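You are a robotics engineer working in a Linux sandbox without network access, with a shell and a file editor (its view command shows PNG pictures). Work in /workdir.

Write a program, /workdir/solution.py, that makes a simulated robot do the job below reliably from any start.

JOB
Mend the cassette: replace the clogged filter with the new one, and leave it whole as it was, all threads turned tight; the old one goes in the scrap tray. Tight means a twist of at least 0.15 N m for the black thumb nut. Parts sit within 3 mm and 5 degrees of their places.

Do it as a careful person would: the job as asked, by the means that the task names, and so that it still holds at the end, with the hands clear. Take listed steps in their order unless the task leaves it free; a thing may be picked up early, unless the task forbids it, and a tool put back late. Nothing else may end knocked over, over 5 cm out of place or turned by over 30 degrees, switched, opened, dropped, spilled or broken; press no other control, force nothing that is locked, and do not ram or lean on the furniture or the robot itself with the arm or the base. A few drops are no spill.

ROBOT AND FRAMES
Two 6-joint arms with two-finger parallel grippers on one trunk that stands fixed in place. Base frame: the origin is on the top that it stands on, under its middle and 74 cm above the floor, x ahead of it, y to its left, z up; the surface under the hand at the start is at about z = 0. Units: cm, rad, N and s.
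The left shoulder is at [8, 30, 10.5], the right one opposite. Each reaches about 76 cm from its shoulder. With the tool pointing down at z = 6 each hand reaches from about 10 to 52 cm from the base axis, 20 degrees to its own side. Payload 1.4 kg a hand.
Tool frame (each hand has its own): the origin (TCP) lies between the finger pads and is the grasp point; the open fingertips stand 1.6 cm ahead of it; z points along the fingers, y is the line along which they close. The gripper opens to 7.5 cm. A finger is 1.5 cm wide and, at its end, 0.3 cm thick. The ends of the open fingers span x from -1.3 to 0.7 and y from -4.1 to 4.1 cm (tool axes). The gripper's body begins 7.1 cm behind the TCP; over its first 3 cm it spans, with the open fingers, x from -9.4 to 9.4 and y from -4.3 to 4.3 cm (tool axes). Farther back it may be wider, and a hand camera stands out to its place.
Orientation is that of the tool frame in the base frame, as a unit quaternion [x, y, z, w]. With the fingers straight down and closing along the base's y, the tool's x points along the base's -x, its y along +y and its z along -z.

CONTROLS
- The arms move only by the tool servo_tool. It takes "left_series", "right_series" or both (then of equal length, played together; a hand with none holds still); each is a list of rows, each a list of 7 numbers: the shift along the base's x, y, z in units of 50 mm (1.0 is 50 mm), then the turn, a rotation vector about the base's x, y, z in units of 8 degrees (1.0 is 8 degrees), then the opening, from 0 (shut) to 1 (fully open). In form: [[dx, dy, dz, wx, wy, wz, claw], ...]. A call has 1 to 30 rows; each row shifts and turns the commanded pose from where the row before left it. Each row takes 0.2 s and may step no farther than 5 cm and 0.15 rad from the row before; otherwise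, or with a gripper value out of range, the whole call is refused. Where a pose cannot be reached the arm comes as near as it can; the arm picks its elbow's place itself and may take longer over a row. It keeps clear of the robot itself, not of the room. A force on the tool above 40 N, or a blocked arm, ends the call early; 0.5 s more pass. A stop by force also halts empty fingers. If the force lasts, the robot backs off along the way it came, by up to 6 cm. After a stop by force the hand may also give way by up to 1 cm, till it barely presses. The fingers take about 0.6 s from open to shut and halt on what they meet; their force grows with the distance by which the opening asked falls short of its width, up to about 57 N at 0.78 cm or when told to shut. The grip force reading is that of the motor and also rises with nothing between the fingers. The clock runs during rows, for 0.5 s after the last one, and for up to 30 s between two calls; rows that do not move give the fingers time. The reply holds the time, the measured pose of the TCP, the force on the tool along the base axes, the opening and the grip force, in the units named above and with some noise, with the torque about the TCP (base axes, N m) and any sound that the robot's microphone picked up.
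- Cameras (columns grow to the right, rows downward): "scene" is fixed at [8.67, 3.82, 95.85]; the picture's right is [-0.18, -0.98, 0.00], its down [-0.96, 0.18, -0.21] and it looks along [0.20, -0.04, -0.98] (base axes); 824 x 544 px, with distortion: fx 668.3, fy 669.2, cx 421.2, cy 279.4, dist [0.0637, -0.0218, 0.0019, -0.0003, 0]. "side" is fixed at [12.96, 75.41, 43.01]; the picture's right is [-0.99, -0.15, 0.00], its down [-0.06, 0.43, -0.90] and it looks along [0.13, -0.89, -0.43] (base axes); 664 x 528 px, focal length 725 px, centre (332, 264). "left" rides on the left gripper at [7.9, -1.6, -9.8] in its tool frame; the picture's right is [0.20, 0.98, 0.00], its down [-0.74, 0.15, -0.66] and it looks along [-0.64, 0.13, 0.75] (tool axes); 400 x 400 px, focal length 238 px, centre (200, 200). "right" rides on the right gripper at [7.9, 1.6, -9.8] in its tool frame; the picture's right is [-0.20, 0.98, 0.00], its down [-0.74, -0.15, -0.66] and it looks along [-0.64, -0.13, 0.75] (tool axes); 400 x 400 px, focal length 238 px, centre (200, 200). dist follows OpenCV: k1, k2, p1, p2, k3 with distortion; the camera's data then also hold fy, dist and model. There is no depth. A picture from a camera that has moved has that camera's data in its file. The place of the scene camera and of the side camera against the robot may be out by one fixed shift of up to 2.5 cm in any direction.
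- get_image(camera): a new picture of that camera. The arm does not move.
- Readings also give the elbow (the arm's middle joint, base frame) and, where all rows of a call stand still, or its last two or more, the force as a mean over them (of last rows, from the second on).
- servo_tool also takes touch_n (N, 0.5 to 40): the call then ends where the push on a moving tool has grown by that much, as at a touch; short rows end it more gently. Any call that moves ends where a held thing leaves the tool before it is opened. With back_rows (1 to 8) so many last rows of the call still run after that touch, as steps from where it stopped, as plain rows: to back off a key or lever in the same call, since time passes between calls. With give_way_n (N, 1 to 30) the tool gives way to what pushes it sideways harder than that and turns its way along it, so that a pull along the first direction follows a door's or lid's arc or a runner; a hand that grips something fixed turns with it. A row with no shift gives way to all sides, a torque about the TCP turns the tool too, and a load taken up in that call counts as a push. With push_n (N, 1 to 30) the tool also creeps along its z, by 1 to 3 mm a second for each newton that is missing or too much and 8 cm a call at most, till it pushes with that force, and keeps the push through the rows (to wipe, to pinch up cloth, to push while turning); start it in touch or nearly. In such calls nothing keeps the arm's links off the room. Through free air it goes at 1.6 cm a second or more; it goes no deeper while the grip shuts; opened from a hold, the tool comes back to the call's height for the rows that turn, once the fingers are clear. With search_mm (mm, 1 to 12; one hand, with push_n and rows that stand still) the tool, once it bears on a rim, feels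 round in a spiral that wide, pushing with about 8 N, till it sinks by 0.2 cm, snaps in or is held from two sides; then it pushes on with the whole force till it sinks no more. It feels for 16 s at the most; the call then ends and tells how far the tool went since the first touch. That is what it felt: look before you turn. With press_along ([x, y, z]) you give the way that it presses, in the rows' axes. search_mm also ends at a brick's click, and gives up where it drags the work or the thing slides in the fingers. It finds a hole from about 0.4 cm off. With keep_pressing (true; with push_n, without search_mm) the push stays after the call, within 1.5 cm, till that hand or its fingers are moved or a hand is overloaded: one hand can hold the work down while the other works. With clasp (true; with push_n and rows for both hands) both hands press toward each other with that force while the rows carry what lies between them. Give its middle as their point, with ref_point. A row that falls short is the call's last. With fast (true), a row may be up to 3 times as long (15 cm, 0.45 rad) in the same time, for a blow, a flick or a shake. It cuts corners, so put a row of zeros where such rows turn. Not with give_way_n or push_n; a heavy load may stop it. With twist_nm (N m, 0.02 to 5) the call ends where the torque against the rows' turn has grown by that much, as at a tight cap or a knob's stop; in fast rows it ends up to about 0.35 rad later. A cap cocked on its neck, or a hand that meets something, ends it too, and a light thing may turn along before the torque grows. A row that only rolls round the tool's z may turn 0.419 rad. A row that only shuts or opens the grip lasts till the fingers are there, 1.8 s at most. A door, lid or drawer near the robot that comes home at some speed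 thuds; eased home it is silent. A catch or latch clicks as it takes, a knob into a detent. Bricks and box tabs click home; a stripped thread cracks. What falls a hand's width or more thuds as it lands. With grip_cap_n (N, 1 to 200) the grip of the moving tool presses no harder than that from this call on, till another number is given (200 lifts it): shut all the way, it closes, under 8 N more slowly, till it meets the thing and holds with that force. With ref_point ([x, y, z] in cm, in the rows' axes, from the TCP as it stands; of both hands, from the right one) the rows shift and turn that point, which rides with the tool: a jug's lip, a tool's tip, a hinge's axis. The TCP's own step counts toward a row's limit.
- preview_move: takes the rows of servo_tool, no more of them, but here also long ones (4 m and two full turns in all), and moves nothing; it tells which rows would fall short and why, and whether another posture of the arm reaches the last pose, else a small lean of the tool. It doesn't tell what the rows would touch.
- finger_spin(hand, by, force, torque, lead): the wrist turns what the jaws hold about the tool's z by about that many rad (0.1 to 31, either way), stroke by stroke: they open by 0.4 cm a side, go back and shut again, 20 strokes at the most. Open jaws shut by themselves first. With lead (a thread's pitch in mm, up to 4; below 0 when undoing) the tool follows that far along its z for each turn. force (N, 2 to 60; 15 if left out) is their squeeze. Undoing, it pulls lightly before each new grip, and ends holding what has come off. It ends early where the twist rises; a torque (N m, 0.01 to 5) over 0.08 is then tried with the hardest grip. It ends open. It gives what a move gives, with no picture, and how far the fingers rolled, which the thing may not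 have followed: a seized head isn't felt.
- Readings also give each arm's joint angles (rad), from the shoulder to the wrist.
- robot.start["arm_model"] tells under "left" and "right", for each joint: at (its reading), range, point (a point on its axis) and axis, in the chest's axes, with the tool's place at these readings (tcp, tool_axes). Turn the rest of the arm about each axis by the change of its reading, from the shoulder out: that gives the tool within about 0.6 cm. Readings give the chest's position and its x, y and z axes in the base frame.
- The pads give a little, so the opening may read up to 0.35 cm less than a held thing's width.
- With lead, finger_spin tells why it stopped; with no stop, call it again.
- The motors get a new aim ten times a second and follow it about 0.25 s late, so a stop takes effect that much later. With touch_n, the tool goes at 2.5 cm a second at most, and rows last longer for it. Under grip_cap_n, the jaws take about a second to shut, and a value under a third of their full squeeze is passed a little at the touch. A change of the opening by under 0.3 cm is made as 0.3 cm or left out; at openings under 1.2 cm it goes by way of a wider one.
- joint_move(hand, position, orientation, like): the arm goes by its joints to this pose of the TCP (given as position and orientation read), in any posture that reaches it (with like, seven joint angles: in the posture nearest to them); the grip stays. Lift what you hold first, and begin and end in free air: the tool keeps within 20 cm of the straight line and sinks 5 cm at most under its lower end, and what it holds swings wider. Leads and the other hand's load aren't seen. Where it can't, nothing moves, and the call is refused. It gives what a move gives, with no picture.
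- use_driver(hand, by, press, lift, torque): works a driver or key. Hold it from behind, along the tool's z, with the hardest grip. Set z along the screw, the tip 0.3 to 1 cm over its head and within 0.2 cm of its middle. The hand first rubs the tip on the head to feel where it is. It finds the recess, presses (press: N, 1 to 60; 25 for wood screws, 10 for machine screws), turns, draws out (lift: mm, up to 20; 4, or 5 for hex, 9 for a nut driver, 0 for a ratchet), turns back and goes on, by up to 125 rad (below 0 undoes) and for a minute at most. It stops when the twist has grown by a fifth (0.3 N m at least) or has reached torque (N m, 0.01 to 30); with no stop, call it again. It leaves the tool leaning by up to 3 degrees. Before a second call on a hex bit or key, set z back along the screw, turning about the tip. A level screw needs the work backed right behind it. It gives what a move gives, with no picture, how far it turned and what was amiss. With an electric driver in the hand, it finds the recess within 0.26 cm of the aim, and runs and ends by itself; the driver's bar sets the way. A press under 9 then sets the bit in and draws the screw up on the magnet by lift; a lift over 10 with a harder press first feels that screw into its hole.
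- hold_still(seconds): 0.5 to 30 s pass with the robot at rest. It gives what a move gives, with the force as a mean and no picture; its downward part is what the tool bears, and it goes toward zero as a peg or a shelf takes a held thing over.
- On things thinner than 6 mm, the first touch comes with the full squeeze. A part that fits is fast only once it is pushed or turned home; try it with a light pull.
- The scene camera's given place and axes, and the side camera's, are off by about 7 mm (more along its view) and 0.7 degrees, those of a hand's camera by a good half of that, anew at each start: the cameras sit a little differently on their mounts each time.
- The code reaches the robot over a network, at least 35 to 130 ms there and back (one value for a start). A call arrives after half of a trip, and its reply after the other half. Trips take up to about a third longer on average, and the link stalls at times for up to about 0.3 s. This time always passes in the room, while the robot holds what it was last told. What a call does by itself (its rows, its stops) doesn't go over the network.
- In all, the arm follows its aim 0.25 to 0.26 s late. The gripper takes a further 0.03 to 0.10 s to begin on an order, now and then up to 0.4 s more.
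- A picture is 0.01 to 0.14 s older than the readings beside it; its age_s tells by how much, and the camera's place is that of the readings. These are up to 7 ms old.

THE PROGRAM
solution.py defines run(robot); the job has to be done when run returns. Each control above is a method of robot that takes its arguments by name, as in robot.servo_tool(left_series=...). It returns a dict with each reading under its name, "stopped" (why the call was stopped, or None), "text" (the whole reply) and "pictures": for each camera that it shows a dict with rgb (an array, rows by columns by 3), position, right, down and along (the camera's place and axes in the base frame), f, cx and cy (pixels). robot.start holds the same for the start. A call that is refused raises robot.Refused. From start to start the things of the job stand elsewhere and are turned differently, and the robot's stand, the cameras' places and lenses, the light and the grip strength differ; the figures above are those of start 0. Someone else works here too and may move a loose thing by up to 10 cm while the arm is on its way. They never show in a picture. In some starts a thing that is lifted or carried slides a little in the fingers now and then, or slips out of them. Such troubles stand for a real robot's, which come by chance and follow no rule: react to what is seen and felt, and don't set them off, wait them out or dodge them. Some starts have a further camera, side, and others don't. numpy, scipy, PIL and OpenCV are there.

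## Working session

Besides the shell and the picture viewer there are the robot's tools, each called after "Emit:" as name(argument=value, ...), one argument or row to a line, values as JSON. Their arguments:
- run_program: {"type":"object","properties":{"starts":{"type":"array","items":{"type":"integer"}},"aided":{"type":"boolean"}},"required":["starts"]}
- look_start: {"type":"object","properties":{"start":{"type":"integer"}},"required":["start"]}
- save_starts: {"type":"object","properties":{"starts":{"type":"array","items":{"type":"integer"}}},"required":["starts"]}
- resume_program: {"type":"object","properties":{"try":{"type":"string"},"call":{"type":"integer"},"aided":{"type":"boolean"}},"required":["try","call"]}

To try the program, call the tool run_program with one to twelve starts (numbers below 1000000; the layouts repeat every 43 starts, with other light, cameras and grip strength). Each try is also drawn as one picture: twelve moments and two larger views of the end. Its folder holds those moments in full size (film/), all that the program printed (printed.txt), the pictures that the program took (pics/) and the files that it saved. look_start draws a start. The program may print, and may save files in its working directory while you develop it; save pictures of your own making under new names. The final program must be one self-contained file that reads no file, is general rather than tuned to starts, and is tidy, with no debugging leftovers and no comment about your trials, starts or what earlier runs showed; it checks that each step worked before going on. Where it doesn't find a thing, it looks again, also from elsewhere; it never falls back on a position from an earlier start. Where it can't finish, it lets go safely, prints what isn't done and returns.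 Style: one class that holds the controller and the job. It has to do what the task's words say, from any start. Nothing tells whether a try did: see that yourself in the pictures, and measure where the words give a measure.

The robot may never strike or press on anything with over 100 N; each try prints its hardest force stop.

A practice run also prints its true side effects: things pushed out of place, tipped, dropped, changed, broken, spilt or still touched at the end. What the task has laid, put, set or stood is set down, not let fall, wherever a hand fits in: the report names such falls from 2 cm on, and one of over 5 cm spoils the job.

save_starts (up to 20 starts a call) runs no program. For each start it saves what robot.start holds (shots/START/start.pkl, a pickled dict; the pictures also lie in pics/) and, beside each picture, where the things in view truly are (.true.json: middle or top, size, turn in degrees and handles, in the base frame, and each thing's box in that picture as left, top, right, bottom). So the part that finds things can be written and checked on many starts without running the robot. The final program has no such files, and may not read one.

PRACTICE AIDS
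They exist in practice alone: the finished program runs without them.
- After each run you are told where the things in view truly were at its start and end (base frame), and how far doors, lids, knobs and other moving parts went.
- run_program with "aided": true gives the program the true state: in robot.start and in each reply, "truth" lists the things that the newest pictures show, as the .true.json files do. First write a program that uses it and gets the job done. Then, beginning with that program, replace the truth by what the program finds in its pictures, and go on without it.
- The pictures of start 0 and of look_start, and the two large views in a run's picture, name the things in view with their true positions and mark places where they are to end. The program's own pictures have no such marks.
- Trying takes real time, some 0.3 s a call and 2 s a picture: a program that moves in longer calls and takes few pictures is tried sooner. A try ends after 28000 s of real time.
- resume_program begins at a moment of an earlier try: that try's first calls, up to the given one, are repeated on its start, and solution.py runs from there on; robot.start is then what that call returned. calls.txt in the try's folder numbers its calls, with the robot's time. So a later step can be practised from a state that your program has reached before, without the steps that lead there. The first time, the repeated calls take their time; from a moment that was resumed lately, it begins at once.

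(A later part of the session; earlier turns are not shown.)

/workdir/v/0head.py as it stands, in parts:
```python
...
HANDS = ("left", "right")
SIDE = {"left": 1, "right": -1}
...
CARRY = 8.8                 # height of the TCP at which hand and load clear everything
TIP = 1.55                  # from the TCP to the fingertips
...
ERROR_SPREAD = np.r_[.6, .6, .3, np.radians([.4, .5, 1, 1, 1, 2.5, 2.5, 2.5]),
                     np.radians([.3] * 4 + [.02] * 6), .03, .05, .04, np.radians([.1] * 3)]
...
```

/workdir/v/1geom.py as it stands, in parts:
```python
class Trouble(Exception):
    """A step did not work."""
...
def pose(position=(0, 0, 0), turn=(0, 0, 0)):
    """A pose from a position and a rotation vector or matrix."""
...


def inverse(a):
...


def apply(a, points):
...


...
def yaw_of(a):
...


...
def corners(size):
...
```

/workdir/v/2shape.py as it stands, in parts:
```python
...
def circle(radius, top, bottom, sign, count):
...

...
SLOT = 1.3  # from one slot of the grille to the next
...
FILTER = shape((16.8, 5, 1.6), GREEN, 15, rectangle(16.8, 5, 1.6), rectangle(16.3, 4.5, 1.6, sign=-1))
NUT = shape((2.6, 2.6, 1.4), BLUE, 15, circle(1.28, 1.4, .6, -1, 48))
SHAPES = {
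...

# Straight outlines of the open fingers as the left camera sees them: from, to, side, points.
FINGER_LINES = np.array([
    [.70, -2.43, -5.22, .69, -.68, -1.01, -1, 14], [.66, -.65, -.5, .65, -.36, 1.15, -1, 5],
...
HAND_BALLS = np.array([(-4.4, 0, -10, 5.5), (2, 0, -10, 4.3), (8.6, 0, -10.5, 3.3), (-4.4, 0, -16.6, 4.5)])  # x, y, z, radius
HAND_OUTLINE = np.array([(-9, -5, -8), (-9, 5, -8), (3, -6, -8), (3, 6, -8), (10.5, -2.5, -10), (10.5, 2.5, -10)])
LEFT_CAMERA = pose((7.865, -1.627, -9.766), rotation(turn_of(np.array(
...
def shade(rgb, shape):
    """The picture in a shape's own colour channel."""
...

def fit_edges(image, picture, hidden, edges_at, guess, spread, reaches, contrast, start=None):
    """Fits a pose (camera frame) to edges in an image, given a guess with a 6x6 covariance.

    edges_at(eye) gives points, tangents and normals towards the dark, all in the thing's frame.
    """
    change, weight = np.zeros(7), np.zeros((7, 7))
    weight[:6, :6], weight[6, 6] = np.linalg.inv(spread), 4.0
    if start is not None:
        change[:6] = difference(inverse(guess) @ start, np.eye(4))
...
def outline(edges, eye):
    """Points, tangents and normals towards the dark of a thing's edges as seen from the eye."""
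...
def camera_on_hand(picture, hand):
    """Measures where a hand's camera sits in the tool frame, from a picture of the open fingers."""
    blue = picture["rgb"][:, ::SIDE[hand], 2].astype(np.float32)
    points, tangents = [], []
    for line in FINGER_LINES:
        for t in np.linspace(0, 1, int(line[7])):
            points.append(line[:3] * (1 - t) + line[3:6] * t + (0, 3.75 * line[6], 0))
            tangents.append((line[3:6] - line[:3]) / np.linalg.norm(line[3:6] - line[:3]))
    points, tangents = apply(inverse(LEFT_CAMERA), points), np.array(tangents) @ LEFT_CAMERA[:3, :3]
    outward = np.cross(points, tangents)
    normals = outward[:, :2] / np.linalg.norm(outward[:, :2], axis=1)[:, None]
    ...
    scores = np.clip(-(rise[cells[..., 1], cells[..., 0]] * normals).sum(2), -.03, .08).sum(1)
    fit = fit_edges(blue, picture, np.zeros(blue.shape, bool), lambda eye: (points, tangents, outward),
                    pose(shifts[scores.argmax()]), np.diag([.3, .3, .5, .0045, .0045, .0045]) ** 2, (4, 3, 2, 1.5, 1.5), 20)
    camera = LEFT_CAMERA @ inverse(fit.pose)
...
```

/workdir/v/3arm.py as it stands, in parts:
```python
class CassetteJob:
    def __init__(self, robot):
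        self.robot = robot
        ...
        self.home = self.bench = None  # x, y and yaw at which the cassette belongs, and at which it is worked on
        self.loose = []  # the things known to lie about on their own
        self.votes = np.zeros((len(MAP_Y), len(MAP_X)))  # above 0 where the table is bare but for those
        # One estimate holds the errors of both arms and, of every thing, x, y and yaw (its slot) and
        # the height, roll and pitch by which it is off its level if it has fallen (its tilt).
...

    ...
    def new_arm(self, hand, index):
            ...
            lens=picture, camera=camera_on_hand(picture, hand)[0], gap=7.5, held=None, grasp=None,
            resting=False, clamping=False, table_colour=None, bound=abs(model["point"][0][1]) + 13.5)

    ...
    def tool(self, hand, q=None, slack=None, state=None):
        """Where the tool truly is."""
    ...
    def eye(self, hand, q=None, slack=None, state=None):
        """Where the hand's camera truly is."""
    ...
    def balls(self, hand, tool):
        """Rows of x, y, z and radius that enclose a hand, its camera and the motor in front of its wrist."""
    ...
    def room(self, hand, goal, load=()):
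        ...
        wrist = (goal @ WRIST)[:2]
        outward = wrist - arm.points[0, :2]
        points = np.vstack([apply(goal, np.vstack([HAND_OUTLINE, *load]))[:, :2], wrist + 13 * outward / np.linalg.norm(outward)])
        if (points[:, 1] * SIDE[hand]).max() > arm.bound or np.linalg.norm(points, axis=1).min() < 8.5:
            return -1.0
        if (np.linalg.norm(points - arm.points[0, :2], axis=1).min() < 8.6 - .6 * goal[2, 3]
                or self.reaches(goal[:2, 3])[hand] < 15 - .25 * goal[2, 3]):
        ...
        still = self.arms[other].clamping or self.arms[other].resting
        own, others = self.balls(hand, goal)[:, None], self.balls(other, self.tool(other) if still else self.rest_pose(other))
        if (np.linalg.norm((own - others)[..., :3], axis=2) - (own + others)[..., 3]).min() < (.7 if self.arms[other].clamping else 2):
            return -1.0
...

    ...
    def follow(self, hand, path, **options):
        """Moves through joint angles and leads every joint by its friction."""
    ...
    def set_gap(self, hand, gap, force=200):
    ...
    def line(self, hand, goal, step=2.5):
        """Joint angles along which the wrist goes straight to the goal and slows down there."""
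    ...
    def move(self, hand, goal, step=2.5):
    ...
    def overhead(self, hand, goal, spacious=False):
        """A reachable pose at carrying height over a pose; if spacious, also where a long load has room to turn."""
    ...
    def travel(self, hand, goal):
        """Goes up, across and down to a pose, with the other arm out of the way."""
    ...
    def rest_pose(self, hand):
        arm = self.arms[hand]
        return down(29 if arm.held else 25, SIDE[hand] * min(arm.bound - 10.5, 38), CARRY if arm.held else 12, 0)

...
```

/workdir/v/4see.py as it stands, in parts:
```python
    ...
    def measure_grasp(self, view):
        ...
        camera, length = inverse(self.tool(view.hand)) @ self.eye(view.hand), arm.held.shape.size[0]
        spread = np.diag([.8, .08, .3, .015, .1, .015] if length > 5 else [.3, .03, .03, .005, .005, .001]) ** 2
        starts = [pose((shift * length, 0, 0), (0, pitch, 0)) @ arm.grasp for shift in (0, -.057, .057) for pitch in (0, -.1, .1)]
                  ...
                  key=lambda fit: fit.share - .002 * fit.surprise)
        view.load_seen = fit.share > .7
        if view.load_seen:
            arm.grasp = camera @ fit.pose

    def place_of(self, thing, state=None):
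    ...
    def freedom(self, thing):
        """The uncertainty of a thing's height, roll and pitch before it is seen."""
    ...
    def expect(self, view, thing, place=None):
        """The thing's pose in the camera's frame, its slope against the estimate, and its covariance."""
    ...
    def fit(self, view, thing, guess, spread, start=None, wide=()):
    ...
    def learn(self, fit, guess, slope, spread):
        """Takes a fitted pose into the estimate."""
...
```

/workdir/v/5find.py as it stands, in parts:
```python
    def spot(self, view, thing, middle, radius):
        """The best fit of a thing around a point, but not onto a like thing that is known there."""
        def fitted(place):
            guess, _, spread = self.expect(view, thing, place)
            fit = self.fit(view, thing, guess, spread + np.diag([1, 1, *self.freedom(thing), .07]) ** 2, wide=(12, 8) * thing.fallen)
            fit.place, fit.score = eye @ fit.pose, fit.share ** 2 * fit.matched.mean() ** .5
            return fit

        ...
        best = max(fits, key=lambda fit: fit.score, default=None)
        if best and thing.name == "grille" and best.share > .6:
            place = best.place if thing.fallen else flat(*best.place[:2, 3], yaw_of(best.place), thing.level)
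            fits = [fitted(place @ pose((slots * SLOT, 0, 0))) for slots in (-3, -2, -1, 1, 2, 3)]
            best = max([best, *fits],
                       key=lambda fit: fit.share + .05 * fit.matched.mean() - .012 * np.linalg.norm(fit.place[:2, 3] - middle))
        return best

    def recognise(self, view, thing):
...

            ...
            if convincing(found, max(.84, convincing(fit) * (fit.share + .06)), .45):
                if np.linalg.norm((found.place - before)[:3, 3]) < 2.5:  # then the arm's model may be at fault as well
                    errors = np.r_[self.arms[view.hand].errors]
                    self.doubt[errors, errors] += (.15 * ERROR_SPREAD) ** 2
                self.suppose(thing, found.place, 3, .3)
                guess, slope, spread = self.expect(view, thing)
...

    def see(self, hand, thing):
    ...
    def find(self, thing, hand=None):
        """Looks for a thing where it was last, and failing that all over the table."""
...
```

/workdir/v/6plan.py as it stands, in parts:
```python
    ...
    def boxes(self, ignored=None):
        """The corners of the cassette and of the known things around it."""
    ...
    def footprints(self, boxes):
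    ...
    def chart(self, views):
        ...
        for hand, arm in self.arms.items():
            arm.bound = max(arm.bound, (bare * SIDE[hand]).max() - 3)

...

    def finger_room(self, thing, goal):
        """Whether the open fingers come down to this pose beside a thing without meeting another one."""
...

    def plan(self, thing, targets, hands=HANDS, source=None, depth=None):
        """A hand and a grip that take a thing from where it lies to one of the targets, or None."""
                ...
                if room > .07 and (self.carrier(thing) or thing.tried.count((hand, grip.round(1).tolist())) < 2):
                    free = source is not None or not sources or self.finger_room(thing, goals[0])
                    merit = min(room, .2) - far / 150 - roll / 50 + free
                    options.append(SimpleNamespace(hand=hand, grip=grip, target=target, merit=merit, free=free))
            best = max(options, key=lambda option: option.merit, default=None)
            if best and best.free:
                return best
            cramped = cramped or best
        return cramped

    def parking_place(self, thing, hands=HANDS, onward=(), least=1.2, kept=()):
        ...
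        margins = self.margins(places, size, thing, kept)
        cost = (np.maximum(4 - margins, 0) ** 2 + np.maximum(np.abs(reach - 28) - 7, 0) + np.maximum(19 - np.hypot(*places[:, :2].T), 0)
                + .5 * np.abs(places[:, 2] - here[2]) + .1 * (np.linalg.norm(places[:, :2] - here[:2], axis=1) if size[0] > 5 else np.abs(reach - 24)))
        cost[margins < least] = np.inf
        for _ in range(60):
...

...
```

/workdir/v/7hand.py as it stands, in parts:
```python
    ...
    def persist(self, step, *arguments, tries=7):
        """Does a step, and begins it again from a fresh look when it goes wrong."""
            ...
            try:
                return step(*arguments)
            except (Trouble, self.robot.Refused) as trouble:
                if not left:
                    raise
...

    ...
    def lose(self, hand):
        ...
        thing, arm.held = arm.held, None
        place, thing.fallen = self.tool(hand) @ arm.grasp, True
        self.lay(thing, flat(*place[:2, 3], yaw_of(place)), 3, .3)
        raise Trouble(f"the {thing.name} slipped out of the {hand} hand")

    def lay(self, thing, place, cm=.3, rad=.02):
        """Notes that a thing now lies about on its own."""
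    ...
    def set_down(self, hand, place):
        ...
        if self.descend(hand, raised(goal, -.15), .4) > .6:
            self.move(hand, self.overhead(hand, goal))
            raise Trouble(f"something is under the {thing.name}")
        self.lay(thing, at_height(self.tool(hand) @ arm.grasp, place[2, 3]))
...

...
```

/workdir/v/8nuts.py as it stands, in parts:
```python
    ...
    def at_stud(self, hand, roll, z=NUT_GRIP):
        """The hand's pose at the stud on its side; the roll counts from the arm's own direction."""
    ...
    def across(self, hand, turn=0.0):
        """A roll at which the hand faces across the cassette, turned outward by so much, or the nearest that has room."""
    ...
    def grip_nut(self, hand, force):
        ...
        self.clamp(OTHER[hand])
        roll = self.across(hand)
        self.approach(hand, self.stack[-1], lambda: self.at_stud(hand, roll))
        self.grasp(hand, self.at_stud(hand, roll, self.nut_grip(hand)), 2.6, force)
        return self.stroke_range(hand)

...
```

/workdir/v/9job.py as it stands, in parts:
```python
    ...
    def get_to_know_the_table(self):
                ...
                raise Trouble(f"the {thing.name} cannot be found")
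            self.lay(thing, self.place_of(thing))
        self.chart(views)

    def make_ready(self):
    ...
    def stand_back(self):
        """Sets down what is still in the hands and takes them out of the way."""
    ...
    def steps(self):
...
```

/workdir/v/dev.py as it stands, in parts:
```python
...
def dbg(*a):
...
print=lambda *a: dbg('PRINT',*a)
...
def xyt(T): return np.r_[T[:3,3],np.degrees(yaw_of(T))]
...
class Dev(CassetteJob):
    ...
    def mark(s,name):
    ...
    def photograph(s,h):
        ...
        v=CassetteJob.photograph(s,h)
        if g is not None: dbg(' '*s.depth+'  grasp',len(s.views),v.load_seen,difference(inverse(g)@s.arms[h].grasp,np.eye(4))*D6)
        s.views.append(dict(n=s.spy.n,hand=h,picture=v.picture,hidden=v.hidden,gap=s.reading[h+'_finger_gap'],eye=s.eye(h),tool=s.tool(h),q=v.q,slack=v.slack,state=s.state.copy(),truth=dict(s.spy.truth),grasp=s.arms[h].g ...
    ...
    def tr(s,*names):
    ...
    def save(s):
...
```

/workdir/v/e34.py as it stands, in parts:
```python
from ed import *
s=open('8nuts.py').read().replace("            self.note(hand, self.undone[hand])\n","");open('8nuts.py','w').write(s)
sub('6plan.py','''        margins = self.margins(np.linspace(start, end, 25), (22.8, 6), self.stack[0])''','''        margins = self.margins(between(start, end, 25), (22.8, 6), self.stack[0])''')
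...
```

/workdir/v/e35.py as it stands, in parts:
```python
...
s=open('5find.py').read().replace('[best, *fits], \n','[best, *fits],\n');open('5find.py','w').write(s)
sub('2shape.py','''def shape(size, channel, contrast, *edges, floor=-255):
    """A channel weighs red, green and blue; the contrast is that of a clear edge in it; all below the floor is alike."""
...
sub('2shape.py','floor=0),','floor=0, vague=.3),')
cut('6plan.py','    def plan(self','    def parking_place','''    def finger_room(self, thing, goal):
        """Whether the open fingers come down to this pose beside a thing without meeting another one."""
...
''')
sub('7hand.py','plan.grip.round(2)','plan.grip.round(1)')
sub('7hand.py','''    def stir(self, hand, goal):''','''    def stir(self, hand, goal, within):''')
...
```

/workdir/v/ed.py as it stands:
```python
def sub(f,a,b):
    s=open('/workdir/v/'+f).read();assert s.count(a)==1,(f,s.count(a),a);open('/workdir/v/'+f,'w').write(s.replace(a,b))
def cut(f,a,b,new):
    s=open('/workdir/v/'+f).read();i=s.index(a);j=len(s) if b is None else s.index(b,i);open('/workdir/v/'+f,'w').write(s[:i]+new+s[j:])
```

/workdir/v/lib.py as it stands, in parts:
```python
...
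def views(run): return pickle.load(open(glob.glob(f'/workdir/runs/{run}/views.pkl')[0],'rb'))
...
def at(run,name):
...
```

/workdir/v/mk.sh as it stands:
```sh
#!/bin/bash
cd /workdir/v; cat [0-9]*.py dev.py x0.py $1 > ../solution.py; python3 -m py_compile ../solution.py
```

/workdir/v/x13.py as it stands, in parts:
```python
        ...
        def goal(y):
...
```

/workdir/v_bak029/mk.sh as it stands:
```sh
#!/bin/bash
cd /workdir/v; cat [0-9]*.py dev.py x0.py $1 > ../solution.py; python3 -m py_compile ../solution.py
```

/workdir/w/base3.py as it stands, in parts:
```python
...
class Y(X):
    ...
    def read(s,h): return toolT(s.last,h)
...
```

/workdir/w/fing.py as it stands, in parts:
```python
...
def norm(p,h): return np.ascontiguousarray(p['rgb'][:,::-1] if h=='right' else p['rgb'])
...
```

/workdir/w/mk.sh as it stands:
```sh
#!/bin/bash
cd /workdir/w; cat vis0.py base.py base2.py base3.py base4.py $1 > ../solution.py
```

```bash
cd /workdir/v && cp -r /workdir/v /workdir/v_bak033 && cat > e36.py <<'E'
from ed import *
# walls, other arm
sub('2shape.py',"(10.5, -2.5, -10), (10.5, 2.5, -10)])","(9.5, -2, -10), (9.5, 2, -10)])")
sub('3arm.py',"bound=abs(model[\"point\"][0][1]) + 13.5)","bound=abs(model[\"point\"][0][1]) + 15.5)")
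cut('3arm.py',"        outward = wrist - arm.points[0, :2]\n","        if (np.linalg.norm(points - arm",'''        outward = (wrist - arm.points[0, :2]) / np.linalg.norm(wrist - arm.points[0, :2])
        points = apply(goal, np.vstack([HAND_OUTLINE, *load]))[:, :2]
        if max((points[:, 1] * SIDE[hand]).max(), (wrist + 4.5 * outward)[1] * SIDE[hand] + 5.5) > arm.bound:
            return -1.0
        points = np.vstack([points, wrist + 13 * outward])
        if np.linalg.norm(points, axis=1).min() < 8.5:
            return -1.0
''')
sub('3arm.py',"""        own, others = self.balls(hand, goal)[:, None], self.balls(other, self.tool(other) if still else self.rest_pose(other))
""","""        upper_arm = [(*self.arms[other].points[0, :2] + (2, 0), z, 4.5) for z in (10, 16, 22)]
        own = self.balls(hand, goal)[:, None]
        others = np.vstack([self.balls(other, self.tool(other) if still else self.rest_pose(other)), upper_arm])
""")
sub('3arm.py',"min(arm.bound - 10.5, 38)","min(arm.bound - 9, 38)")
sub('6plan.py',"(bare * SIDE[hand]).max() - 3)","(bare * SIDE[hand]).max() - 1)")
# nut model
sub('2shape.py',"circle(1.28, 1.4, .6, -1, 48)","circle(1.28, 1.33, .47, -1, 48)")
sub('4see.py',"[.3, .03, .03, .005, .005, .001]","[.3, .03, .12, .005, .005, .001]")
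sub('4see.py',"""        view.load_seen = fit.share > .7
        if view.load_seen:
""","""        if fit.share > .7:
""")
sub('dev.py',"v.load_seen,","")
E
python3 e36.py; grep -n "def fit\b\|def fit(" -A5 4see.py; grep -n "def spot" 5find.py 4see.py; grep -n "def chart" 5find.py 6plan.py; cat t15.py
```

```text
79:    def fit(self, view, thing, guess, spread, start=None, wide=()):
80-        shape = thing.shape
81-        return fit_edges(shade(view.rgb, shape), view.picture, view.hidden, lambda eye: outline(shape.edges, eye),
82-                         guess, spread, (*wide, 6, 4, 3, 2, 1.5, 1.5), shape.contrast, start)
83-
84-    def learn(self, fit, guess, slope, spread):
5find.py:2:    def spot(self, view, thing, middle, radius):
6plan.py:39:    def chart(self, views):
from t12 import *
import lay
def setup(s):
    x=job(s);T=truth(s);x.votes[:]=0
    x.votes[np.ix_((MAP_Y>(-43 if s!=23 else -75)),(MAP_X<44))]=1
    if s==19: T['scrap tray']=dict(centre=[23.6,-22.6,1],yaw=-157)
    if s==26: T['scrap tray']=views('029_start26')[-1]['truth']['scrap tray']
    if s==23: x.arms['right'].bound=72;T['scrap tray']=dict(centre=[34.5,-57.5,1],yaw=60,size=[10,21.5,2.8])
    X,Y=np.meshgrid(MAP_X,MAP_Y);x.votes[np.hypot(X,Y)<6.5]=0
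    for y in(30,-30): x.votes[(abs(X-6)<4)&(abs(Y-y)<10)]=0
    for n,t in T.items():
        if n=='nuts' or n in('carbon pad','dust screen','grille','clogged filter','cassette frame','new filter','scrap tray'): continue
        x.votes[x.footprints([apply(flat(*t['centre'][:2],np.radians(t['yaw'])),corners(t['size']))])>0]=0
    for n,tn in(('grille','grille'),('new filter','new filter'),('tray','scrap tray')):
        if tn not in T: print('missing',s,tn);continue
        t=T[tn];x.suppose(x.things[n],flat(*t['centre'][:2],np.radians(t['yaw']+(90 if n=='tray' else 0))),.1,.01)
        if n!='grille': x.loose.append(x.things[n])
    return x
def draw(x,im,box,col,th=-1):
    P=cv2.convexHull(np.rint(np.c_[box[:,0]/CELL,(box[:,1]+85)/CELL]).astype('i'))
    cv2.fillConvexPoly(im,P,col) if th<0 else cv2.polylines(im,[P],True,col,th)
def gr(r): return 'NONE' if r is None else '%s%.0f/%.0f'%(r.hand[0],abs(r.grip[0,3]),100*np.arccos(min(1,-r.grip[2,2])))
def one(s):
    t0=time.time();x=setup(s);th=x.things;g=th['grille'];im=np.dstack([(x.votes>0)*90]*3).astype('u1');o=[]
    for b,c in zip(x.boxes(),[(0,255,0),(0,120,255)][:len(x.loose)]+[(150,150,150)]): draw(x,im,b,c)
    try:
        h0=x.state[g.slot].copy();w=x.work_place();d=np.linalg.norm(w[:2]-h0[:2])
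        o.append('mv %.0f to %s'%(d,(w*[1,1,57.3]).round())+(' '+gr(x.plan(g,[flat(*w,3.5)],depth=.3)) if d else ''))
        x.state[g.slot]=w;draw(x,im,x.boxes()[-1],(255,255,255));r=[]
        for h in HANDS:
            k=OTHER[h];x.arms[k].q=x.joints_for(k,x.at_stud(k,x.across(k,.5)));x.arms[k].clamping=True
            a=x.across(h);rolls=np.arange(-2.1,2.11,.1);ok=np.array([x.room(h,x.at_stud(h,q))>.05 for q in rolls]+[False]);i=np.abs(rolls-a).argmin();lo=hi=i
            while ok[lo-1]: lo-=1
            while ok[hi+1]: hi+=1
            r.append('%.1f'%(rolls[hi]-rolls[lo]));x.arms[k].clamping=False
        o.append('str '+'/'.join(r))
        for h in HANDS:
            n=th[h+' nut'];n.level=4.3;x.suppose(n,flat(*x.stud(h),0),.1,.1);p=x.parking_place(n,[h],kept=x.room_for_layers());x.lay(n,p);draw(x,im,x.boxes()[-2],(0,0,255))
        P={}
        for n in('grille','screen'):
            t=th[n];x.state[x.stack[-2].slot]=w;p=x.parking_place(t,least=2.4 if n=='screen' else 1.2)
            if p is None and n=='grille': raise Trouble('NO ROOM')
            if p is None: p=raised(x.place_of(g),.8);o.append('STACK')
            o.append('%s %.1f %s'%(n[0],x.margins([[*p[:2,3],yaw_of(p)]],t.shape.size)[0],gr(x.plan(t,[p]))));x.stack.pop();x.lay(t,p);draw(x,im,x.boxes()[-2],(255,200,0))
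        for n,tg in(('clogged filter',[raised(x.place_of(th['tray']),.4)@flat(0,0,a) for a in(0,np.pi)]),('new filter',[flat(*w,1.1)@flat(0,0,a) for a in(0,np.pi)])):
            t=th[n];p=x.plan(t,tg);o.append(n[:3]+' '+(gr(p) if p else 'via %s'%fmt(x.parking_place(t,onward=tg))))
            if n[0]=='c': x.state[x.stack[0].slot]=w;x.stack.pop()
        for n in('screen','grille'): o.append(n[0]+' '+gr(x.plan(th[n],[flat(*w,SEATS[n])])))
    except Trouble as e: o.append(str(e))
    return '%d %.0fs '%(s,time.time()-t0)+' | '.join(o),im.transpose(1,0,2)[::-1,::-1][15:,70:300 if s==23 else 270].copy()
def fmt(p): return None if p is None else xyt(p)[[0,1,3]].round()
if __name__=='__main__':
    from multiprocessing import Pool
    R=Pool(2).map(one,range(43) if len(sys.argv)<2 else list(map(int,sys.argv[1:])))
    print('\n'.join(r[0] for r in R));mont([r[1] for r in R],'m0.png',7,1,list(range(43)))
```

```bash
cd /workdir/v && cat > e37.py <<'E'
from ed import *
sub('2shape.py','''
# Straight outlines''','''# Where the next slot would end beyond either end of the grille's row: an edge there gives away a fit that is off by whole slots.
NO_SLOT = np.array([(end * (7 * SLOT + .45), y, .8, .8, end, 0, -1) for end in (-1, 1) for y in np.linspace(-1.75, 1.75, 6)])

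# Straight outlines''')
cut('4see.py',"        shape = thing.shape\n        return fit_edges(","    def learn(",'''        """Fits a thing to a view. The share of a fit tells how many of the edges in view were found."""
        shape = thing.shape
        scene = shade(view.rgb, shape), view.picture, view.hidden, shape.contrast
        fit = fit_edges(*scene, lambda eye: outline(shape.edges, eye), guess, spread, (*wide, 6, 4, 3, 2, 1.5, 1.5), start)
        if thing.name == "grille":
            surplus = fit_edges(*scene, lambda eye: outline(NO_SLOT, eye), fit.pose, 1e-9 * np.eye(6), (1.5,))
            fit.share -= .2 * (surplus.matched.reshape(2, -1).sum(1).max() > 3)
        return fit

''')
sub('2shape.py',"def fit_edges(image, picture, hidden, edges_at, guess, spread, reaches, contrast, start=None):","def fit_edges(image, picture, hidden, contrast, edges_at, guess, spread, reaches, start=None):")
sub('2shape.py',"np.zeros(blue.shape, bool), lambda eye","np.zeros(blue.shape, bool), 20, lambda eye")
sub('2shape.py',"(4, 3, 2, 1.5, 1.5), 20)","(4, 3, 2, 1.5, 1.5))")
sub('5find.py','''        def fitted(place):
            guess, _, spread = self.expect(view, thing, place)
            fit = self.fit(view, thing, guess, spread + np.diag([1, 1, *self.freedom(thing), .07]) ** 2, wide=(12, 8) * thing.fallen)
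''','''        def fitted(place, start=None):
            guess, _, spread = self.expect(view, thing, place)
            spread = spread + np.diag([1, 1, *self.freedom(thing), .07]) ** 2
            fit = self.fit(view, thing, guess, spread, start, (12, 8) * (thing.fallen and start is None))
''')
sub('5find.py','''best.share > .6:''','''best.share > .45:''')
sub('5find.py','''            fits = [fitted(place @ pose((slots * SLOT, 0, 0))) for slots in (-3, -2, -1, 1, 2, 3)]
            best = max([best, *fits],
                       key=lambda fit: fit.share + .05 * fit.matched.mean() - .012 * np.linalg.norm(fit.place[:2, 3] - middle))
''','''            shifts = [pose((slots * SLOT, 0, 0)) for slots in (-4, -3, -2, -1, 1, 2, 3, 4)]
            best = max([best, *(fitted(place @ shift, best.pose @ shift) for shift in shifts)],
                       key=lambda fit: fit.share + .05 * fit.matched.mean() - .012 * np.linalg.norm(fit.place[:2, 3] - middle))
''')
E
python3 e37.py; python3 t27.py 033_start39 13 44 46 48; cat > t33.py <<'E'
from lib import *
import re
from multiprocessing import Pool
def one(d):
    run=os.path.basename(d);L=open(d+'/dbg.txt').read().split('\n');V=views(run);x=at(run,'find');g=x.things['grille'];out=[];n=0;bad=0;tot=0
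    for k,l in enumerate(L):
        if l.strip().startswith('learn') and 'grille' in L[k+1]:
            i=int(l.split()[1]);v=V[i];x.state=v['state'].copy();g.level=v['levels']['grille']
            view=SimpleNamespace(hand=v['hand'],picture=v['picture'],rgb=v['picture']['rgb'],q=v['q'],slack=v['slack'],hidden=v['hidden'])
            if float(L[k+1].split()[-1])>.6: continue
            gs=inverse(v['eye'])@x.place_of(g);sp=np.diag([.3,.3,.2,.02,.02,.02])**2
            f=x.fit(view,g,gs,sp);n+=1
            al=[x.fit(view,g,f.pose@pose((s*SLOT,0,0)),sp) for s in(-2,-1,1,2)];a=max(q.share for q in al)
            if f.share<.9 or a>.87: out.append('%d: %.2f (shown %.2f) alias %.2f'%(i,f.share,f.shown.mean(),a))
    return run,n,out
for r in Pool(2).map(one,sorted(glob.glob('/workdir/runs/033_start*'))): print(*r)
E
python3 t33.py
```

```text
13 state [32.   -8.46 -1.33] [33.4, -8.6, 3.9]
   [ 33.4  -10.06   3.5  103.13] 0.29 1.00 3.1 [ 0.68  0.11  0.58 -2.78 -1.6   1.12]
   [ 33.8  -11.46   3.5  103.13] 0.88 1.00 3.2 [ 0.47  0.2   0.67 -2.12  1.95 -0.05]
   [ 34.   -12.86   3.5  103.13] 0.31 1.00 3.0 [ 0.98  0.05  0.62 -2.54 -1.5   1.09]
   [ 34.4  -14.26   3.5  103.13] 0.64 0.94 4.6 [ 0.66  0.16  0.75 -2.1   2.42 -0.19]
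  spot [ 33.24  -9.86   4.08 -77.12] 0.9714285714285714 1.0
44 state [27.93 -2.91 -1.64] [28.6, -1.4, 3.9]
   [27.33  1.49  3.5  85.94] 0.89 0.87 0.1 [-0.06  0.06 -0.03 -0.05 -0.07  0.95]
   [27.33  2.69  3.5  85.94] 0.84 0.91 0.0 [ 0.04  0.   -0.03  0.02 -0.05  0.96]
   [27.13  0.09  3.5  85.94] 0.98 0.81 0.0 [ 0.05 -0.06 -0.04  0.03 -0.01  0.93]
   [27.53  4.09  3.5  85.94] 0.57 0.93 0.1 [-0.07  0.12 -0.03  0.05 -0.08  0.96]
  spot [ 27.19   0.14   3.46 -93.12] 0.9798994974874372 0.8089430894308943
46 state [27.22  0.2  -1.63] [28.6, -1.4, 3.9]
   [28.22  1.    3.5  85.94] 0.77 0.93 0.0 [-0.01  0.04 -0.03  0.25 -0.09  0.17]
   [28.02 -0.4   3.5  85.94] 0.81 0.87 0.0 [ 0.09 -0.07 -0.02  0.26  0.    0.16]
   [28.02 -1.6   3.5  85.94] 0.88 0.80 0.0 [-0.01  0.01 -0.03  0.27 -0.04  0.17]
   [28.02 -3.    3.5  85.94] 0.97 0.73 0.0 [ 0.09  0.11 -0.02  0.24  0.07  0.15]
  spot [ 27.92  -2.91   3.48 -93.91] 0.971830985915493 0.7344827586206897
48 state [27.92 -2.94 -1.64] [28.6, -1.5, 3.9]
   [27.32  2.86  3.5  85.94] 0.83 0.91 0.1 [-0.09  0.01 -0.05 -0.06 -0.23  0.74]
   [27.32  1.46  3.5  85.94] 0.89 0.85 0.0 [ 0.01  0.1  -0.06  0.02 -0.21  0.74]
   [27.12  0.26  3.5  85.94] 0.97 0.80 0.1 [-0.08 -0.04 -0.06 -0.12 -0.23  0.74]
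   [27.32  4.06  3.5  85.94] 0.57 0.93 0.0 [ 0.02 -0.06 -0.05 -0.07 -0.22  0.73]
  spot [ 27.16   0.18   3.44 -93.32] 0.9744897959183674 0.7967479674796748
033_start16 31 []
033_start18 28 ['5: 0.16 (shown 1.00) alias 0.40', '43: 1.00 (shown 0.91) alias 0.90', '78: 1.00 (shown 0.90) alias 0.90']
033_start19 30 ['13: 0.36 (shown 1.00) alias 0.98', '14: 0.97 (shown 1.00) alias 0.95', '15: 0.97 (shown 0.90) alias 0.88', '36: 0.98 (shown 0.86) alias 0.91', '54: 0.99 (shown 0.84) alias 0.89', '81: 1.00 (shown 0.84) alias 0.90', '107: 0.98 (shown 0.85) alias 0.90']
033_start23 14 ['36: 0.98 (shown 0.90) alias 0.90', '38: 0.10 (shown 1.00) alias 0.34', '50: 0.48 (shown 0.55) alias 0.84', '54: 1.00 (shown 0.90) alias 0.90']
033_start27 20 ['27: 0.98 (shown 0.91) alias 0.91', '45: 1.00 (shown 0.91) alias 0.90']
033_start3 31 ['5: 0.33 (shown 1.00) alias 0.33', '28: 0.98 (shown 0.91) alias 0.90', '46: 1.00 (shown 0.91) alias 0.90', '78: 1.00 (shown 0.90) alias 0.90', '88: 1.00 (shown 0.90) alias 0.90', '101: 0.58 (shown 0.57) alias 0.83', '104: 0.98 (shown 0.89) alias 0.91']
033_start33 32 []
033_start37 36 ['7: 0.70 (shown 1.00) alias 0.98', '29: 0.98 (shown 0.89) alias 0.90', '47: 1.00 (shown 0.89) alias 0.90', '77: 1.00 (shown 0.89) alias 0.89', '126: 0.98 (shown 0.88) alias 0.91']
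033_start39 22 ['35: 0.98 (shown 0.90) alias 0.90', '49: 0.75 (shown 0.61) alias 0.97', '50: 0.72 (shown 0.56) alias 0.83', '51: 0.74 (shown 0.59) alias 0.97', '53: 0.74 (shown 0.59) alias 0.97', '55: 0.74 (shown 0.59) alias 0.98', '57: 0.75 (shown 0.59) alias 0.97']
033_start5 31 ['2: 0.67 (shown 1.00) alias 0.96', '28: 0.98 (shown 0.89) alias 0.90', '46: 1.00 (shown 0.84) alias 0.90', '77: 1.00 (shown 0.85) alias 0.91', '87: 1.00 (shown 0.90) alias 0.90', '105: 0.98 (shown 0.89) alias 0.90']
033_start7 24 ['36: 0.98 (shown 0.90) alias 0.91', '54: 1.00 (shown 0.87) alias 0.89', '85: 1.00 (shown 0.83) alias 0.89']
033_start8 32 ['5: 0.98 (shown 1.00) alias 0.91', '27: 0.98 (shown 0.89) alias 0.90', '45: 1.00 (shown 0.89) alias 0.89', '74: 1.00 (shown 0.87) alias 0.90', '102: 0.98 (shown 0.90) alias 0.90']
```

```bash
cd /workdir/v && cat > e38.py <<'E'
from ed import *
sub('5find.py','''                if np.linalg.norm((found.place - before)[:3, 3]) < 2.5:  # then the arm's model may be at fault as well
                    errors = np.r_[self.arms[view.hand].errors]
                    self.doubt[errors, errors] += (.15 * ERROR_SPREAD) ** 2
''','''                off, errors = np.linalg.norm((found.place - before)[:3, 3]), np.r_[self.arms[view.hand].errors]
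                if off < 4.5:  # then the arm's model may be at fault as well
                    self.doubt[errors, errors] += np.r_[off / 4, off / 4, .15 * ERROR_SPREAD[2:]] ** 2
''')
cut('6plan.py','    def finger_room(','    def plan(','''    def finger_clash(self, thing, goal):
        """Over how many cells of the map the open fingers, which widen upward, would meet other things at this pose."""
        clash = 0
        for box in [] if thing in self.stack else self.boxes(thing):
            height = box[:, 2].max() - goal[2, 3] + TIP
            fingers = corners((1.5 + .9 * height, thing.shape.size[1] + 2 + .3 * height, 0)) - (.45 * height, 0, 0)
            clash += (height > .1) * (self.footprints([box]) & self.footprints([apply(goal, fingers)])).sum()
        return clash

''')
sub('6plan.py','''                    free = source is not None or not sources or self.finger_room(thing, goals[0])
                    merit = min(room, .2) - far / 150 - roll / 50 + free
                    options.append(SimpleNamespace(hand=hand, grip=grip, target=target, merit=merit, free=free))
''','''                    clash = self.finger_clash(thing, goals[0]) if sources and source is None else 0
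                    merit = min(room, .2) - far / 150 - roll / 50 - clash ** .5
                    options.append(SimpleNamespace(hand=hand, grip=grip, target=target, merit=merit, clash=clash))
''')
sub('6plan.py','''            if best and best.free:
                return best
            cramped = cramped or best
''','''            if best and not best.clash:
                return best
            if best and (not cramped or best.clash < cramped.clash / 2):
                cramped = best
''')
cut('6plan.py','        cost = (np.maximum(4 - margins, 0)','        cost[margins < least]','''        long, way = size[0] > 5, np.linalg.norm(places[:, :2] - here[:2], axis=1)
        to_side = np.min([self.arms[side].bound - places[:, 1] * SIDE[side] for side in HANDS], axis=0)
        cost = (np.maximum((4 if long else 5.5) - margins, 0) ** 2 + np.maximum(np.abs(reach - 28) - 7, 0)
                + np.maximum(19 - np.hypot(*places[:, :2].T), 0) + .3 * np.maximum(18 - to_side, 0)
                + .5 * np.abs(places[:, 2] - here[2]) + .1 * (way if long else np.abs(reach - 24)))
''')
sub('7hand.py','''            try:
                return step(*arguments)
''','''            try:
                if self.lost:
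                    self.find(self.lost)
                    self.lost = None
                return step(*arguments)
''')
sub('7hand.py','''        place, thing.fallen = self.tool(hand) @ arm.grasp, True
''','''        place, thing.fallen, self.lost = self.tool(hand) @ arm.grasp, True, thing
''')
sub('2shape.py','''        self.loose = []  # the things known to lie about on their own
''','''        self.loose = []  # the things known to lie about on their own
        self.lost = None  # a thing that has been dropped and not yet seen again
''')
sub('7hand.py','''            self.move(hand, self.overhead(hand, goal))
            raise Trouble(f"something is under''','''            self.votes[self.footprints([apply(place, corners(thing.shape.size) * .5)]) > 0] = -8
            self.move(hand, self.overhead(hand, goal))
            raise Trouble(f"something is under''')
sub('8nuts.py','''        roll = self.across(hand)
        turn = yaw_of(self.at_stud''','''        roll = self.across(hand)
        self.travel(hand, self.at_stud(hand, roll, CARRY))
        self.see(hand, grille)
        turn = yaw_of(self.at_stud''')
sub('9job.py','''            self.lay(thing, self.place_of(thing))
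''','''            self.lay(thing, self.place_of(thing))
            views += [self.photograph(hand) for hand, arm in self.arms.items() if not arm.resting]
''')
sub('t15.py',"if s==23: x.arms['right'].bound=72;","x.arms['left'].bound=56\n    if s==23: x.arms['right'].bound=72;")
E
python3 e38.py; grep -n "SimpleNamespace(name=name" -B1 -A3 2shape.py; grep -n "is layer\|is thing\|is grille\|is not thing" *.py | grep -v "^e\|^t\|^p\|^x"
```

```text
5find.py:12:        others = [self.state[other.slot][:2] for other in self.loose if other is not thing and other.shape is thing.shape]
6plan.py:67:        return next((hand for hand, arm in self.arms.items() if arm.held is thing), None)
7hand.py:39:        self.loose = [other for other in self.loose if other is not thing] + [thing]
7hand.py:97:        if arm.held is not thing:
7hand.py:112:        self.loose = [other for other in self.loose if other is not thing]
7hand.py:134:        may_stack = thing.name == "screen" and any(other is grille for other in self.loose) and not onwardTraceback (most recent call last):
  File "/workdir/v/e38.py", line 51, in <module>
    sub('2shape.py','''        self.loose = []  # the things known to lie about on their own
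    ~~~^^^^^^^^^^^^^^^^^^^^^^^^^^^^^^^^^^^^^^^^^^^^^^^^^^^^^^^^^^^^^^^^^^^^^^^^^^^^^^^^^^^^^
    ''','''        self.loose = []  # the things known to lie about on their own
    ^^^^^^^^^^^^^^^^^^^^^^^^^^^^^^^^^^^^^^^^^^^^^^^^^^^^^^^^^^^^^^^^^^^^^^^^^^^^
            self.lost = None  # a thing that has been dropped and not yet seen again
            ^^^^^^^^^^^^^^^^^^^^^^^^^^^^^^^^^^^^^^^^^^^^^^^^^^^^^^^^^^^^^^^^^^^^^^^^
    ''')
    ^^^^
  File "/workdir/v/ed.py", line 2, in sub
    s=open('/workdir/v/'+f).read();assert s.count(a)==1,(f,s.count(a),a);open('/workdir/v/'+f,'w').write(s.replace(a,b))
                                          ^^^^^^^^^^^^^
AssertionError: ('2shape.py', 0, '        self.loose = []  # the things known to lie about on their own\n')
```

```bash
cd /workdir/v && python3 - <<'E'
s=open('e38.py').read();i=s.index("sub('2shape.py','''        self.loose")
exec("from ed import *\n"+s[i:].replace("'2shape.py'","'3arm.py'"))
E
sed -i 's/may_stack = thing.name == "screen" and any(other is grille for other in self.loose) and not onward/may_stack = thing.name == "screen" and grille in self.loose and not onward/' 7hand.py
sed -i "s/x.votes\[np.ix_((MAP_Y>(-43 if s!=23 else -75)),(MAP_X<44))\]=1/x.votes[np.ix_((MAP_Y>(-47 if s!=23 else -75)),(MAP_X<44))]=1;x.arms['right'].bound=47/" t15.py; time python3 t15.py
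```

```text
0 1s mv 0 to [  27.    0. -112.] | str 4.2/4.2 | g 3.3 r0/0 | s 3.9 r0/0 | clo r0/0 | new l0/0 | s r0/0 | g r0/0
1 1s mv 10 to [  27.    1. -111.] l0/10 | str 4.2/4.2 | g 3.2 r0/0 | s 2.8 r0/0 | clo r0/0 | new l0/0 | s r0/0 | g r0/0
2 1s mv 0 to [ 23.  -5. -82.] | str 4.2/4.2 | g 3.8 r0/0 | s 3.8 l0/0 | clo r0/0 | new l0/0 | s l0/0 | g r0/0
3 1s mv 2 to [  26.   -3. -111.] r0/0 | str 4.2/4.2 | g 3.4 r0/0 | s 2.9 l2/0 | clo r0/0 | new l0/0 | s l2/0 | g r0/0
4 1s mv 7 to [  28.    2. -111.] l0/0 | str 4.2/4.2 | g 4.2 l0/0 | s 2.8 r0/0 | clo r0/0 | new l0/10 | s r0/0 | g l0/0
5 1s mv 5 to [ 24.  -1. -71.] l0/0 | str 4.2/4.2 | g 4.0 r0/0 | s 4.0 r0/0 | clo l0/0 | new l0/0 | s r0/0 | g r0/0
6 1s mv 10 to [ 29.   2. -88.] l0/0 | str 4.2/4.2 | g 3.7 l0/0 | s 2.6 l0/0 | clo r0/0 | new l0/0 | s l0/0 | g l0/0
7 2s mv 8 to [ 34.  -3. -88.] r0/10 | str 4.2/4.2 | g 4.0 r2/10 | s 3.1 r0/0 | clo r0/0 | new r0/0 | s r0/0 | g r0/10
8 1s mv 16 to [  25.   10. -106.] l0/0 | str 4.2/4.2 | g 3.3 l0/0 | s 3.0 l0/0 | clo r0/10 | new l0/0 | s l0/0 | g l0/0
9 1s mv 0 to [  24.   -1. -111.] r0/0 | str 4.2/4.2 | g 3.3 r0/0 | s 2.6 r0/0 | clo r0/0 | new l0/0 | s r0/0 | g r0/0
10 1s mv 5 to [ 28.   2. -94.] r0/0 | str 4.2/4.2 | g 3.9 l0/0 | s 3.9 r0/0 | clo r0/0 | new l0/0 | s r0/0 | g l0/0
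11 1s mv 0 to [ 24.  -1. -77.] | str 4.2/4.2 | g 3.0 r0/0 | s 3.1 r0/0 | clo r0/0 | new l0/0 | s r0/0 | g r0/0
12 1s mv 8 to [ 24.   2. -71.] l0/0 | str 4.2/4.2 | g 3.9 l0/0 | s 3.8 l0/0 | clo r0/0 | new l0/10 | s l0/0 | g l0/0
13 1s mv 8 to [ 28.   2. -83.] l0/0 | str 4.2/4.2 | g 3.5 l0/0 | s 3.5 r0/0 | clo r0/0 | new l0/0 | s r0/0 | g l0/0
14 1s mv 2 to [  27.    1. -111.] r0/0 | str 4.2/4.2 | g 4.1 l0/0 | s 3.7 l0/10 | clo r0/0 | new l0/0 | s l0/10 | g l0/0
15 1s mv 9 to [ 26.  -4. -71.] r0/10 | str 4.2/4.2 | g 3.9 r0/0 | s 3.3 l0/0 | clo r0/0 | new l0/0 | s l0/0 | g r0/0
16 1s mv 9 to [ 24.   4. -94.] l0/0 | str 4.2/4.2 | g 3.2 l0/0 | s 3.0 l0/0 | clo r0/0 | new l0/0 | s l0/0 | g l0/0
17 1s mv 2 to [  21.   -4. -106.] r0/0 | str 2.7/4.2 | g 4.0 r0/0 | s 3.0 l0/0 | clo r0/0 | new l0/0 | s l0/0 | g r0/0
18 1s mv 0 to [ 28.  -1. -69.] | str 4.2/4.2 | g 3.7 l0/0 | s 3.1 l0/0 | clo r0/0 | new r5/25 | s l0/0 | g l0/0
19 5s mv 19 to [  30.    3. -111.] r0/0 | str 4.2/4.2 | g 2.8 r0/0 | STACK | s -0.2 r0/0 | clo r0/0 | new l0/0 | s r0/0 | g r0/0
20 1s mv 5 to [  24.   -5. -106.] r0/0 | str 4.2/4.2 | g 4.0 r0/0 | s 3.1 l0/0 | clo r0/0 | new l0/0 | s l0/0 | g r0/0
21 1s mv 6 to [ 24.   9. -88.] l0/0 | str 4.2/4.2 | g 3.7 l0/0 | s 4.5 r0/10 | clo r0/0 | new l0/0 | s r0/10 | g l0/0
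22 1s mv 5 to [ 28.  -2. -71.] r0/0 | str 4.2/4.2 | g 3.9 r0/0 | s 3.6 l0/0 | clo r0/0 | new l0/0 | s l0/0 | g r0/0
23 1s mv 18 to [ 27. -10. -71.] r0/0 | str 4.2/4.2 | g 3.8 r0/0 | s 4.1 r0/0 | clo r0/0 | new r0/0 | s r0/0 | g r0/0
24 1s mv 6 to [  33.    5. -111.] l0/0 | str 4.2/4.2 | g 4.0 l0/0 | s 4.1 r0/10 | clo r0/10 | new l0/0 | s r0/10 | g l0/0
25 1s mv 4 to [ 27.  -3. -71.] r0/0 | str 4.2/4.2 | g 3.9 r0/0 | s 4.0 l0/0 | clo r0/0 | new l0/0 | s l0/0 | g r0/0
26 1s mv 16 to [ 28.  -7. -88.] l0/10 | str 4.2/4.2 | g 3.6 l0/10 | s 3.8 r6/10 | clo r0/0 | new l0/0 | s r6/10 | g l0/10
27 2s mv 12 to [  28.   -2. -106.] r0/0 | str 4.2/4.2 | g 3.4 r0/0 | STACK | s -0.2 r0/0 | clo r0/0 | new l0/0 | s r0/0 | g l0/0
28 1s mv 5 to [ 24.   0. -71.] l0/0 | str 4.2/4.2 | g 3.3 l0/0 | s 3.0 l0/0 | clo r0/0 | new l0/0 | s l0/0 | g l0/0
29 1s mv 10 to [  28.    2. -111.] l0/0 | str 4.2/4.2 | g 3.9 l0/0 | s 3.6 r0/0 | clo r0/0 | new l0/0 | s r0/0 | g l0/0
30 1s mv 5 to [ 24.  -9. -94.] r0/0 | str 4.2/4.2 | g 4.1 l0/10 | s 2.8 r0/0 | clo r0/0 | new r0/0 | s r0/0 | g l0/10
31 1s mv 2 to [ 25.   4. -65.] l0/0 | str 4.2/4.2 | g 4.2 r4/10 | s 3.6 r0/0 | clo r0/0 | new l0/0 | s r0/0 | g r4/10
32 1s mv 1 to [  24.   -4. -111.] r0/0 | str 4.2/4.2 | g 4.4 l0/0 | s 3.0 r0/0 | clo r0/0 | new l0/0 | s r0/0 | g l0/0
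33 3s mv 0 to [ 29.  -2. -97.] | str 4.2/4.2 | g 4.0 r0/0 | STACK | s -0.2 r0/0 | clo r0/0 | new l0/0 | s r0/0 | g l0/0
34 1s mv 10 to [  28.    2. -111.] l0/0 | str 4.2/4.2 | g 4.0 l0/0 | s 3.3 r0/0 | clo r0/0 | new l0/0 | s r0/0 | g l0/0
35 1s mv 2 to [  27.   -1. -111.] r0/0 | str 4.2/4.2 | g 3.0 r0/0 | s 3.4 r0/0 | clo r0/0 | new l0/0 | s r0/0 | g r0/0
36 1s mv 10 to [  28.   -2. -106.] r0/0 | str 4.2/4.2 | g 3.9 r0/0 | s 2.7 l0/0 | clo r0/0 | new l0/0 | s l0/0 | g r0/0
37 4s mv 0 to [  28.   -5. -108.] | str 4.2/4.2 | g 3.8 r0/0 | STACK | s -0.2 r0/0 | clo r0/0 | new l0/0 | s r0/0 | g r0/0
38 1s mv 6 to [ 23.   5. -94.] l0/0 | str 4.2/4.2 | g 3.7 l0/0 | s 3.9 r2/0 | clo r0/0 | new l0/0 | s r2/0 | g l0/0
39 1s mv 9 to [  28.   -2. -106.] r0/0 | str 4.2/4.2 | g 3.3 r0/0 | s 3.8 r0/0 | clo r0/0 | new l0/0 | s r0/0 | g r0/0
40 1s mv 6 to [ 28.  -2. -71.] r0/0 | str 4.2/4.2 | g 3.9 r0/0 | s 4.0 l0/0 | clo r0/0 | new l0/0 | s l0/0 | g r0/0
41 1s mv 12 to [  28.   -2. -106.] r0/0 | str 4.2/4.2 | g 4.0 l0/0 | s 3.4 r0/0 | clo r0/0 | new r0/0 | s r0/0 | g l0/0
42 1s mv 4 to [ 24.  -5. -71.] r0/0 | str 4.2/4.2 | g 2.5 l0/0 | s 2.5 l0/0 | clo r0/0 | new l0/0 | s l0/0 | g l0/0
real	0m32.606s
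user	0m56.737s
sys	0m2.579s
```

```bash
cd /workdir/v && cat > x14.py <<'E'
RESUME=None
import os
_rng=np.random.default_rng(int(os.getcwd().split('start')[-1].split('_')[0])+1000*int(os.getcwd().split('/')[-1][:3]))
_names=['left nut','right nut','grille','screen','clogged filter','new filter','grille','screen']
DROPS={n:float(_rng.uniform(0,22 if 'filter' in n else 50)) for n in _rng.choice(_names,3,replace=False)}
def _move(s,h,goal,step=2.5):
    arm=s.arms[h];n=arm.held and arm.held.name
    if n in DROPS:
        path=s.line(h,goal,step);T=.2*len(path)+.6
        if DROPS[n]<T:
            k=int(DROPS.pop(n)/T*len(path))
            if k: s.follow(h,path[:k])
            dbg('PRINT DROP',n,xyt(s.tool(h)@arm.grasp));s.set_gap(h,7.5);s.tr(n.split()[-1] if 'nut' in n else n);s.set_gap(h,0)
        DROPS[n]-=T*2
    CassetteJob.move(s,h,goal,step)
Dev.move=_move
def exp(x):
    dbg(DROPS)
    for name,step,*a in x.steps():
        x.persist(step,*a);x.tr('frame','screen','grille','nut','filter');x.mark(name);x.save()
    x.stand_back()
    dbg('ALL DONE')
E
./mk.sh x14.py; grep -n "s.tr\b\|def tr" dev.py | head -3
```

```text
60:    def tr(s,*names):
66:def traced(name,enter):
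```

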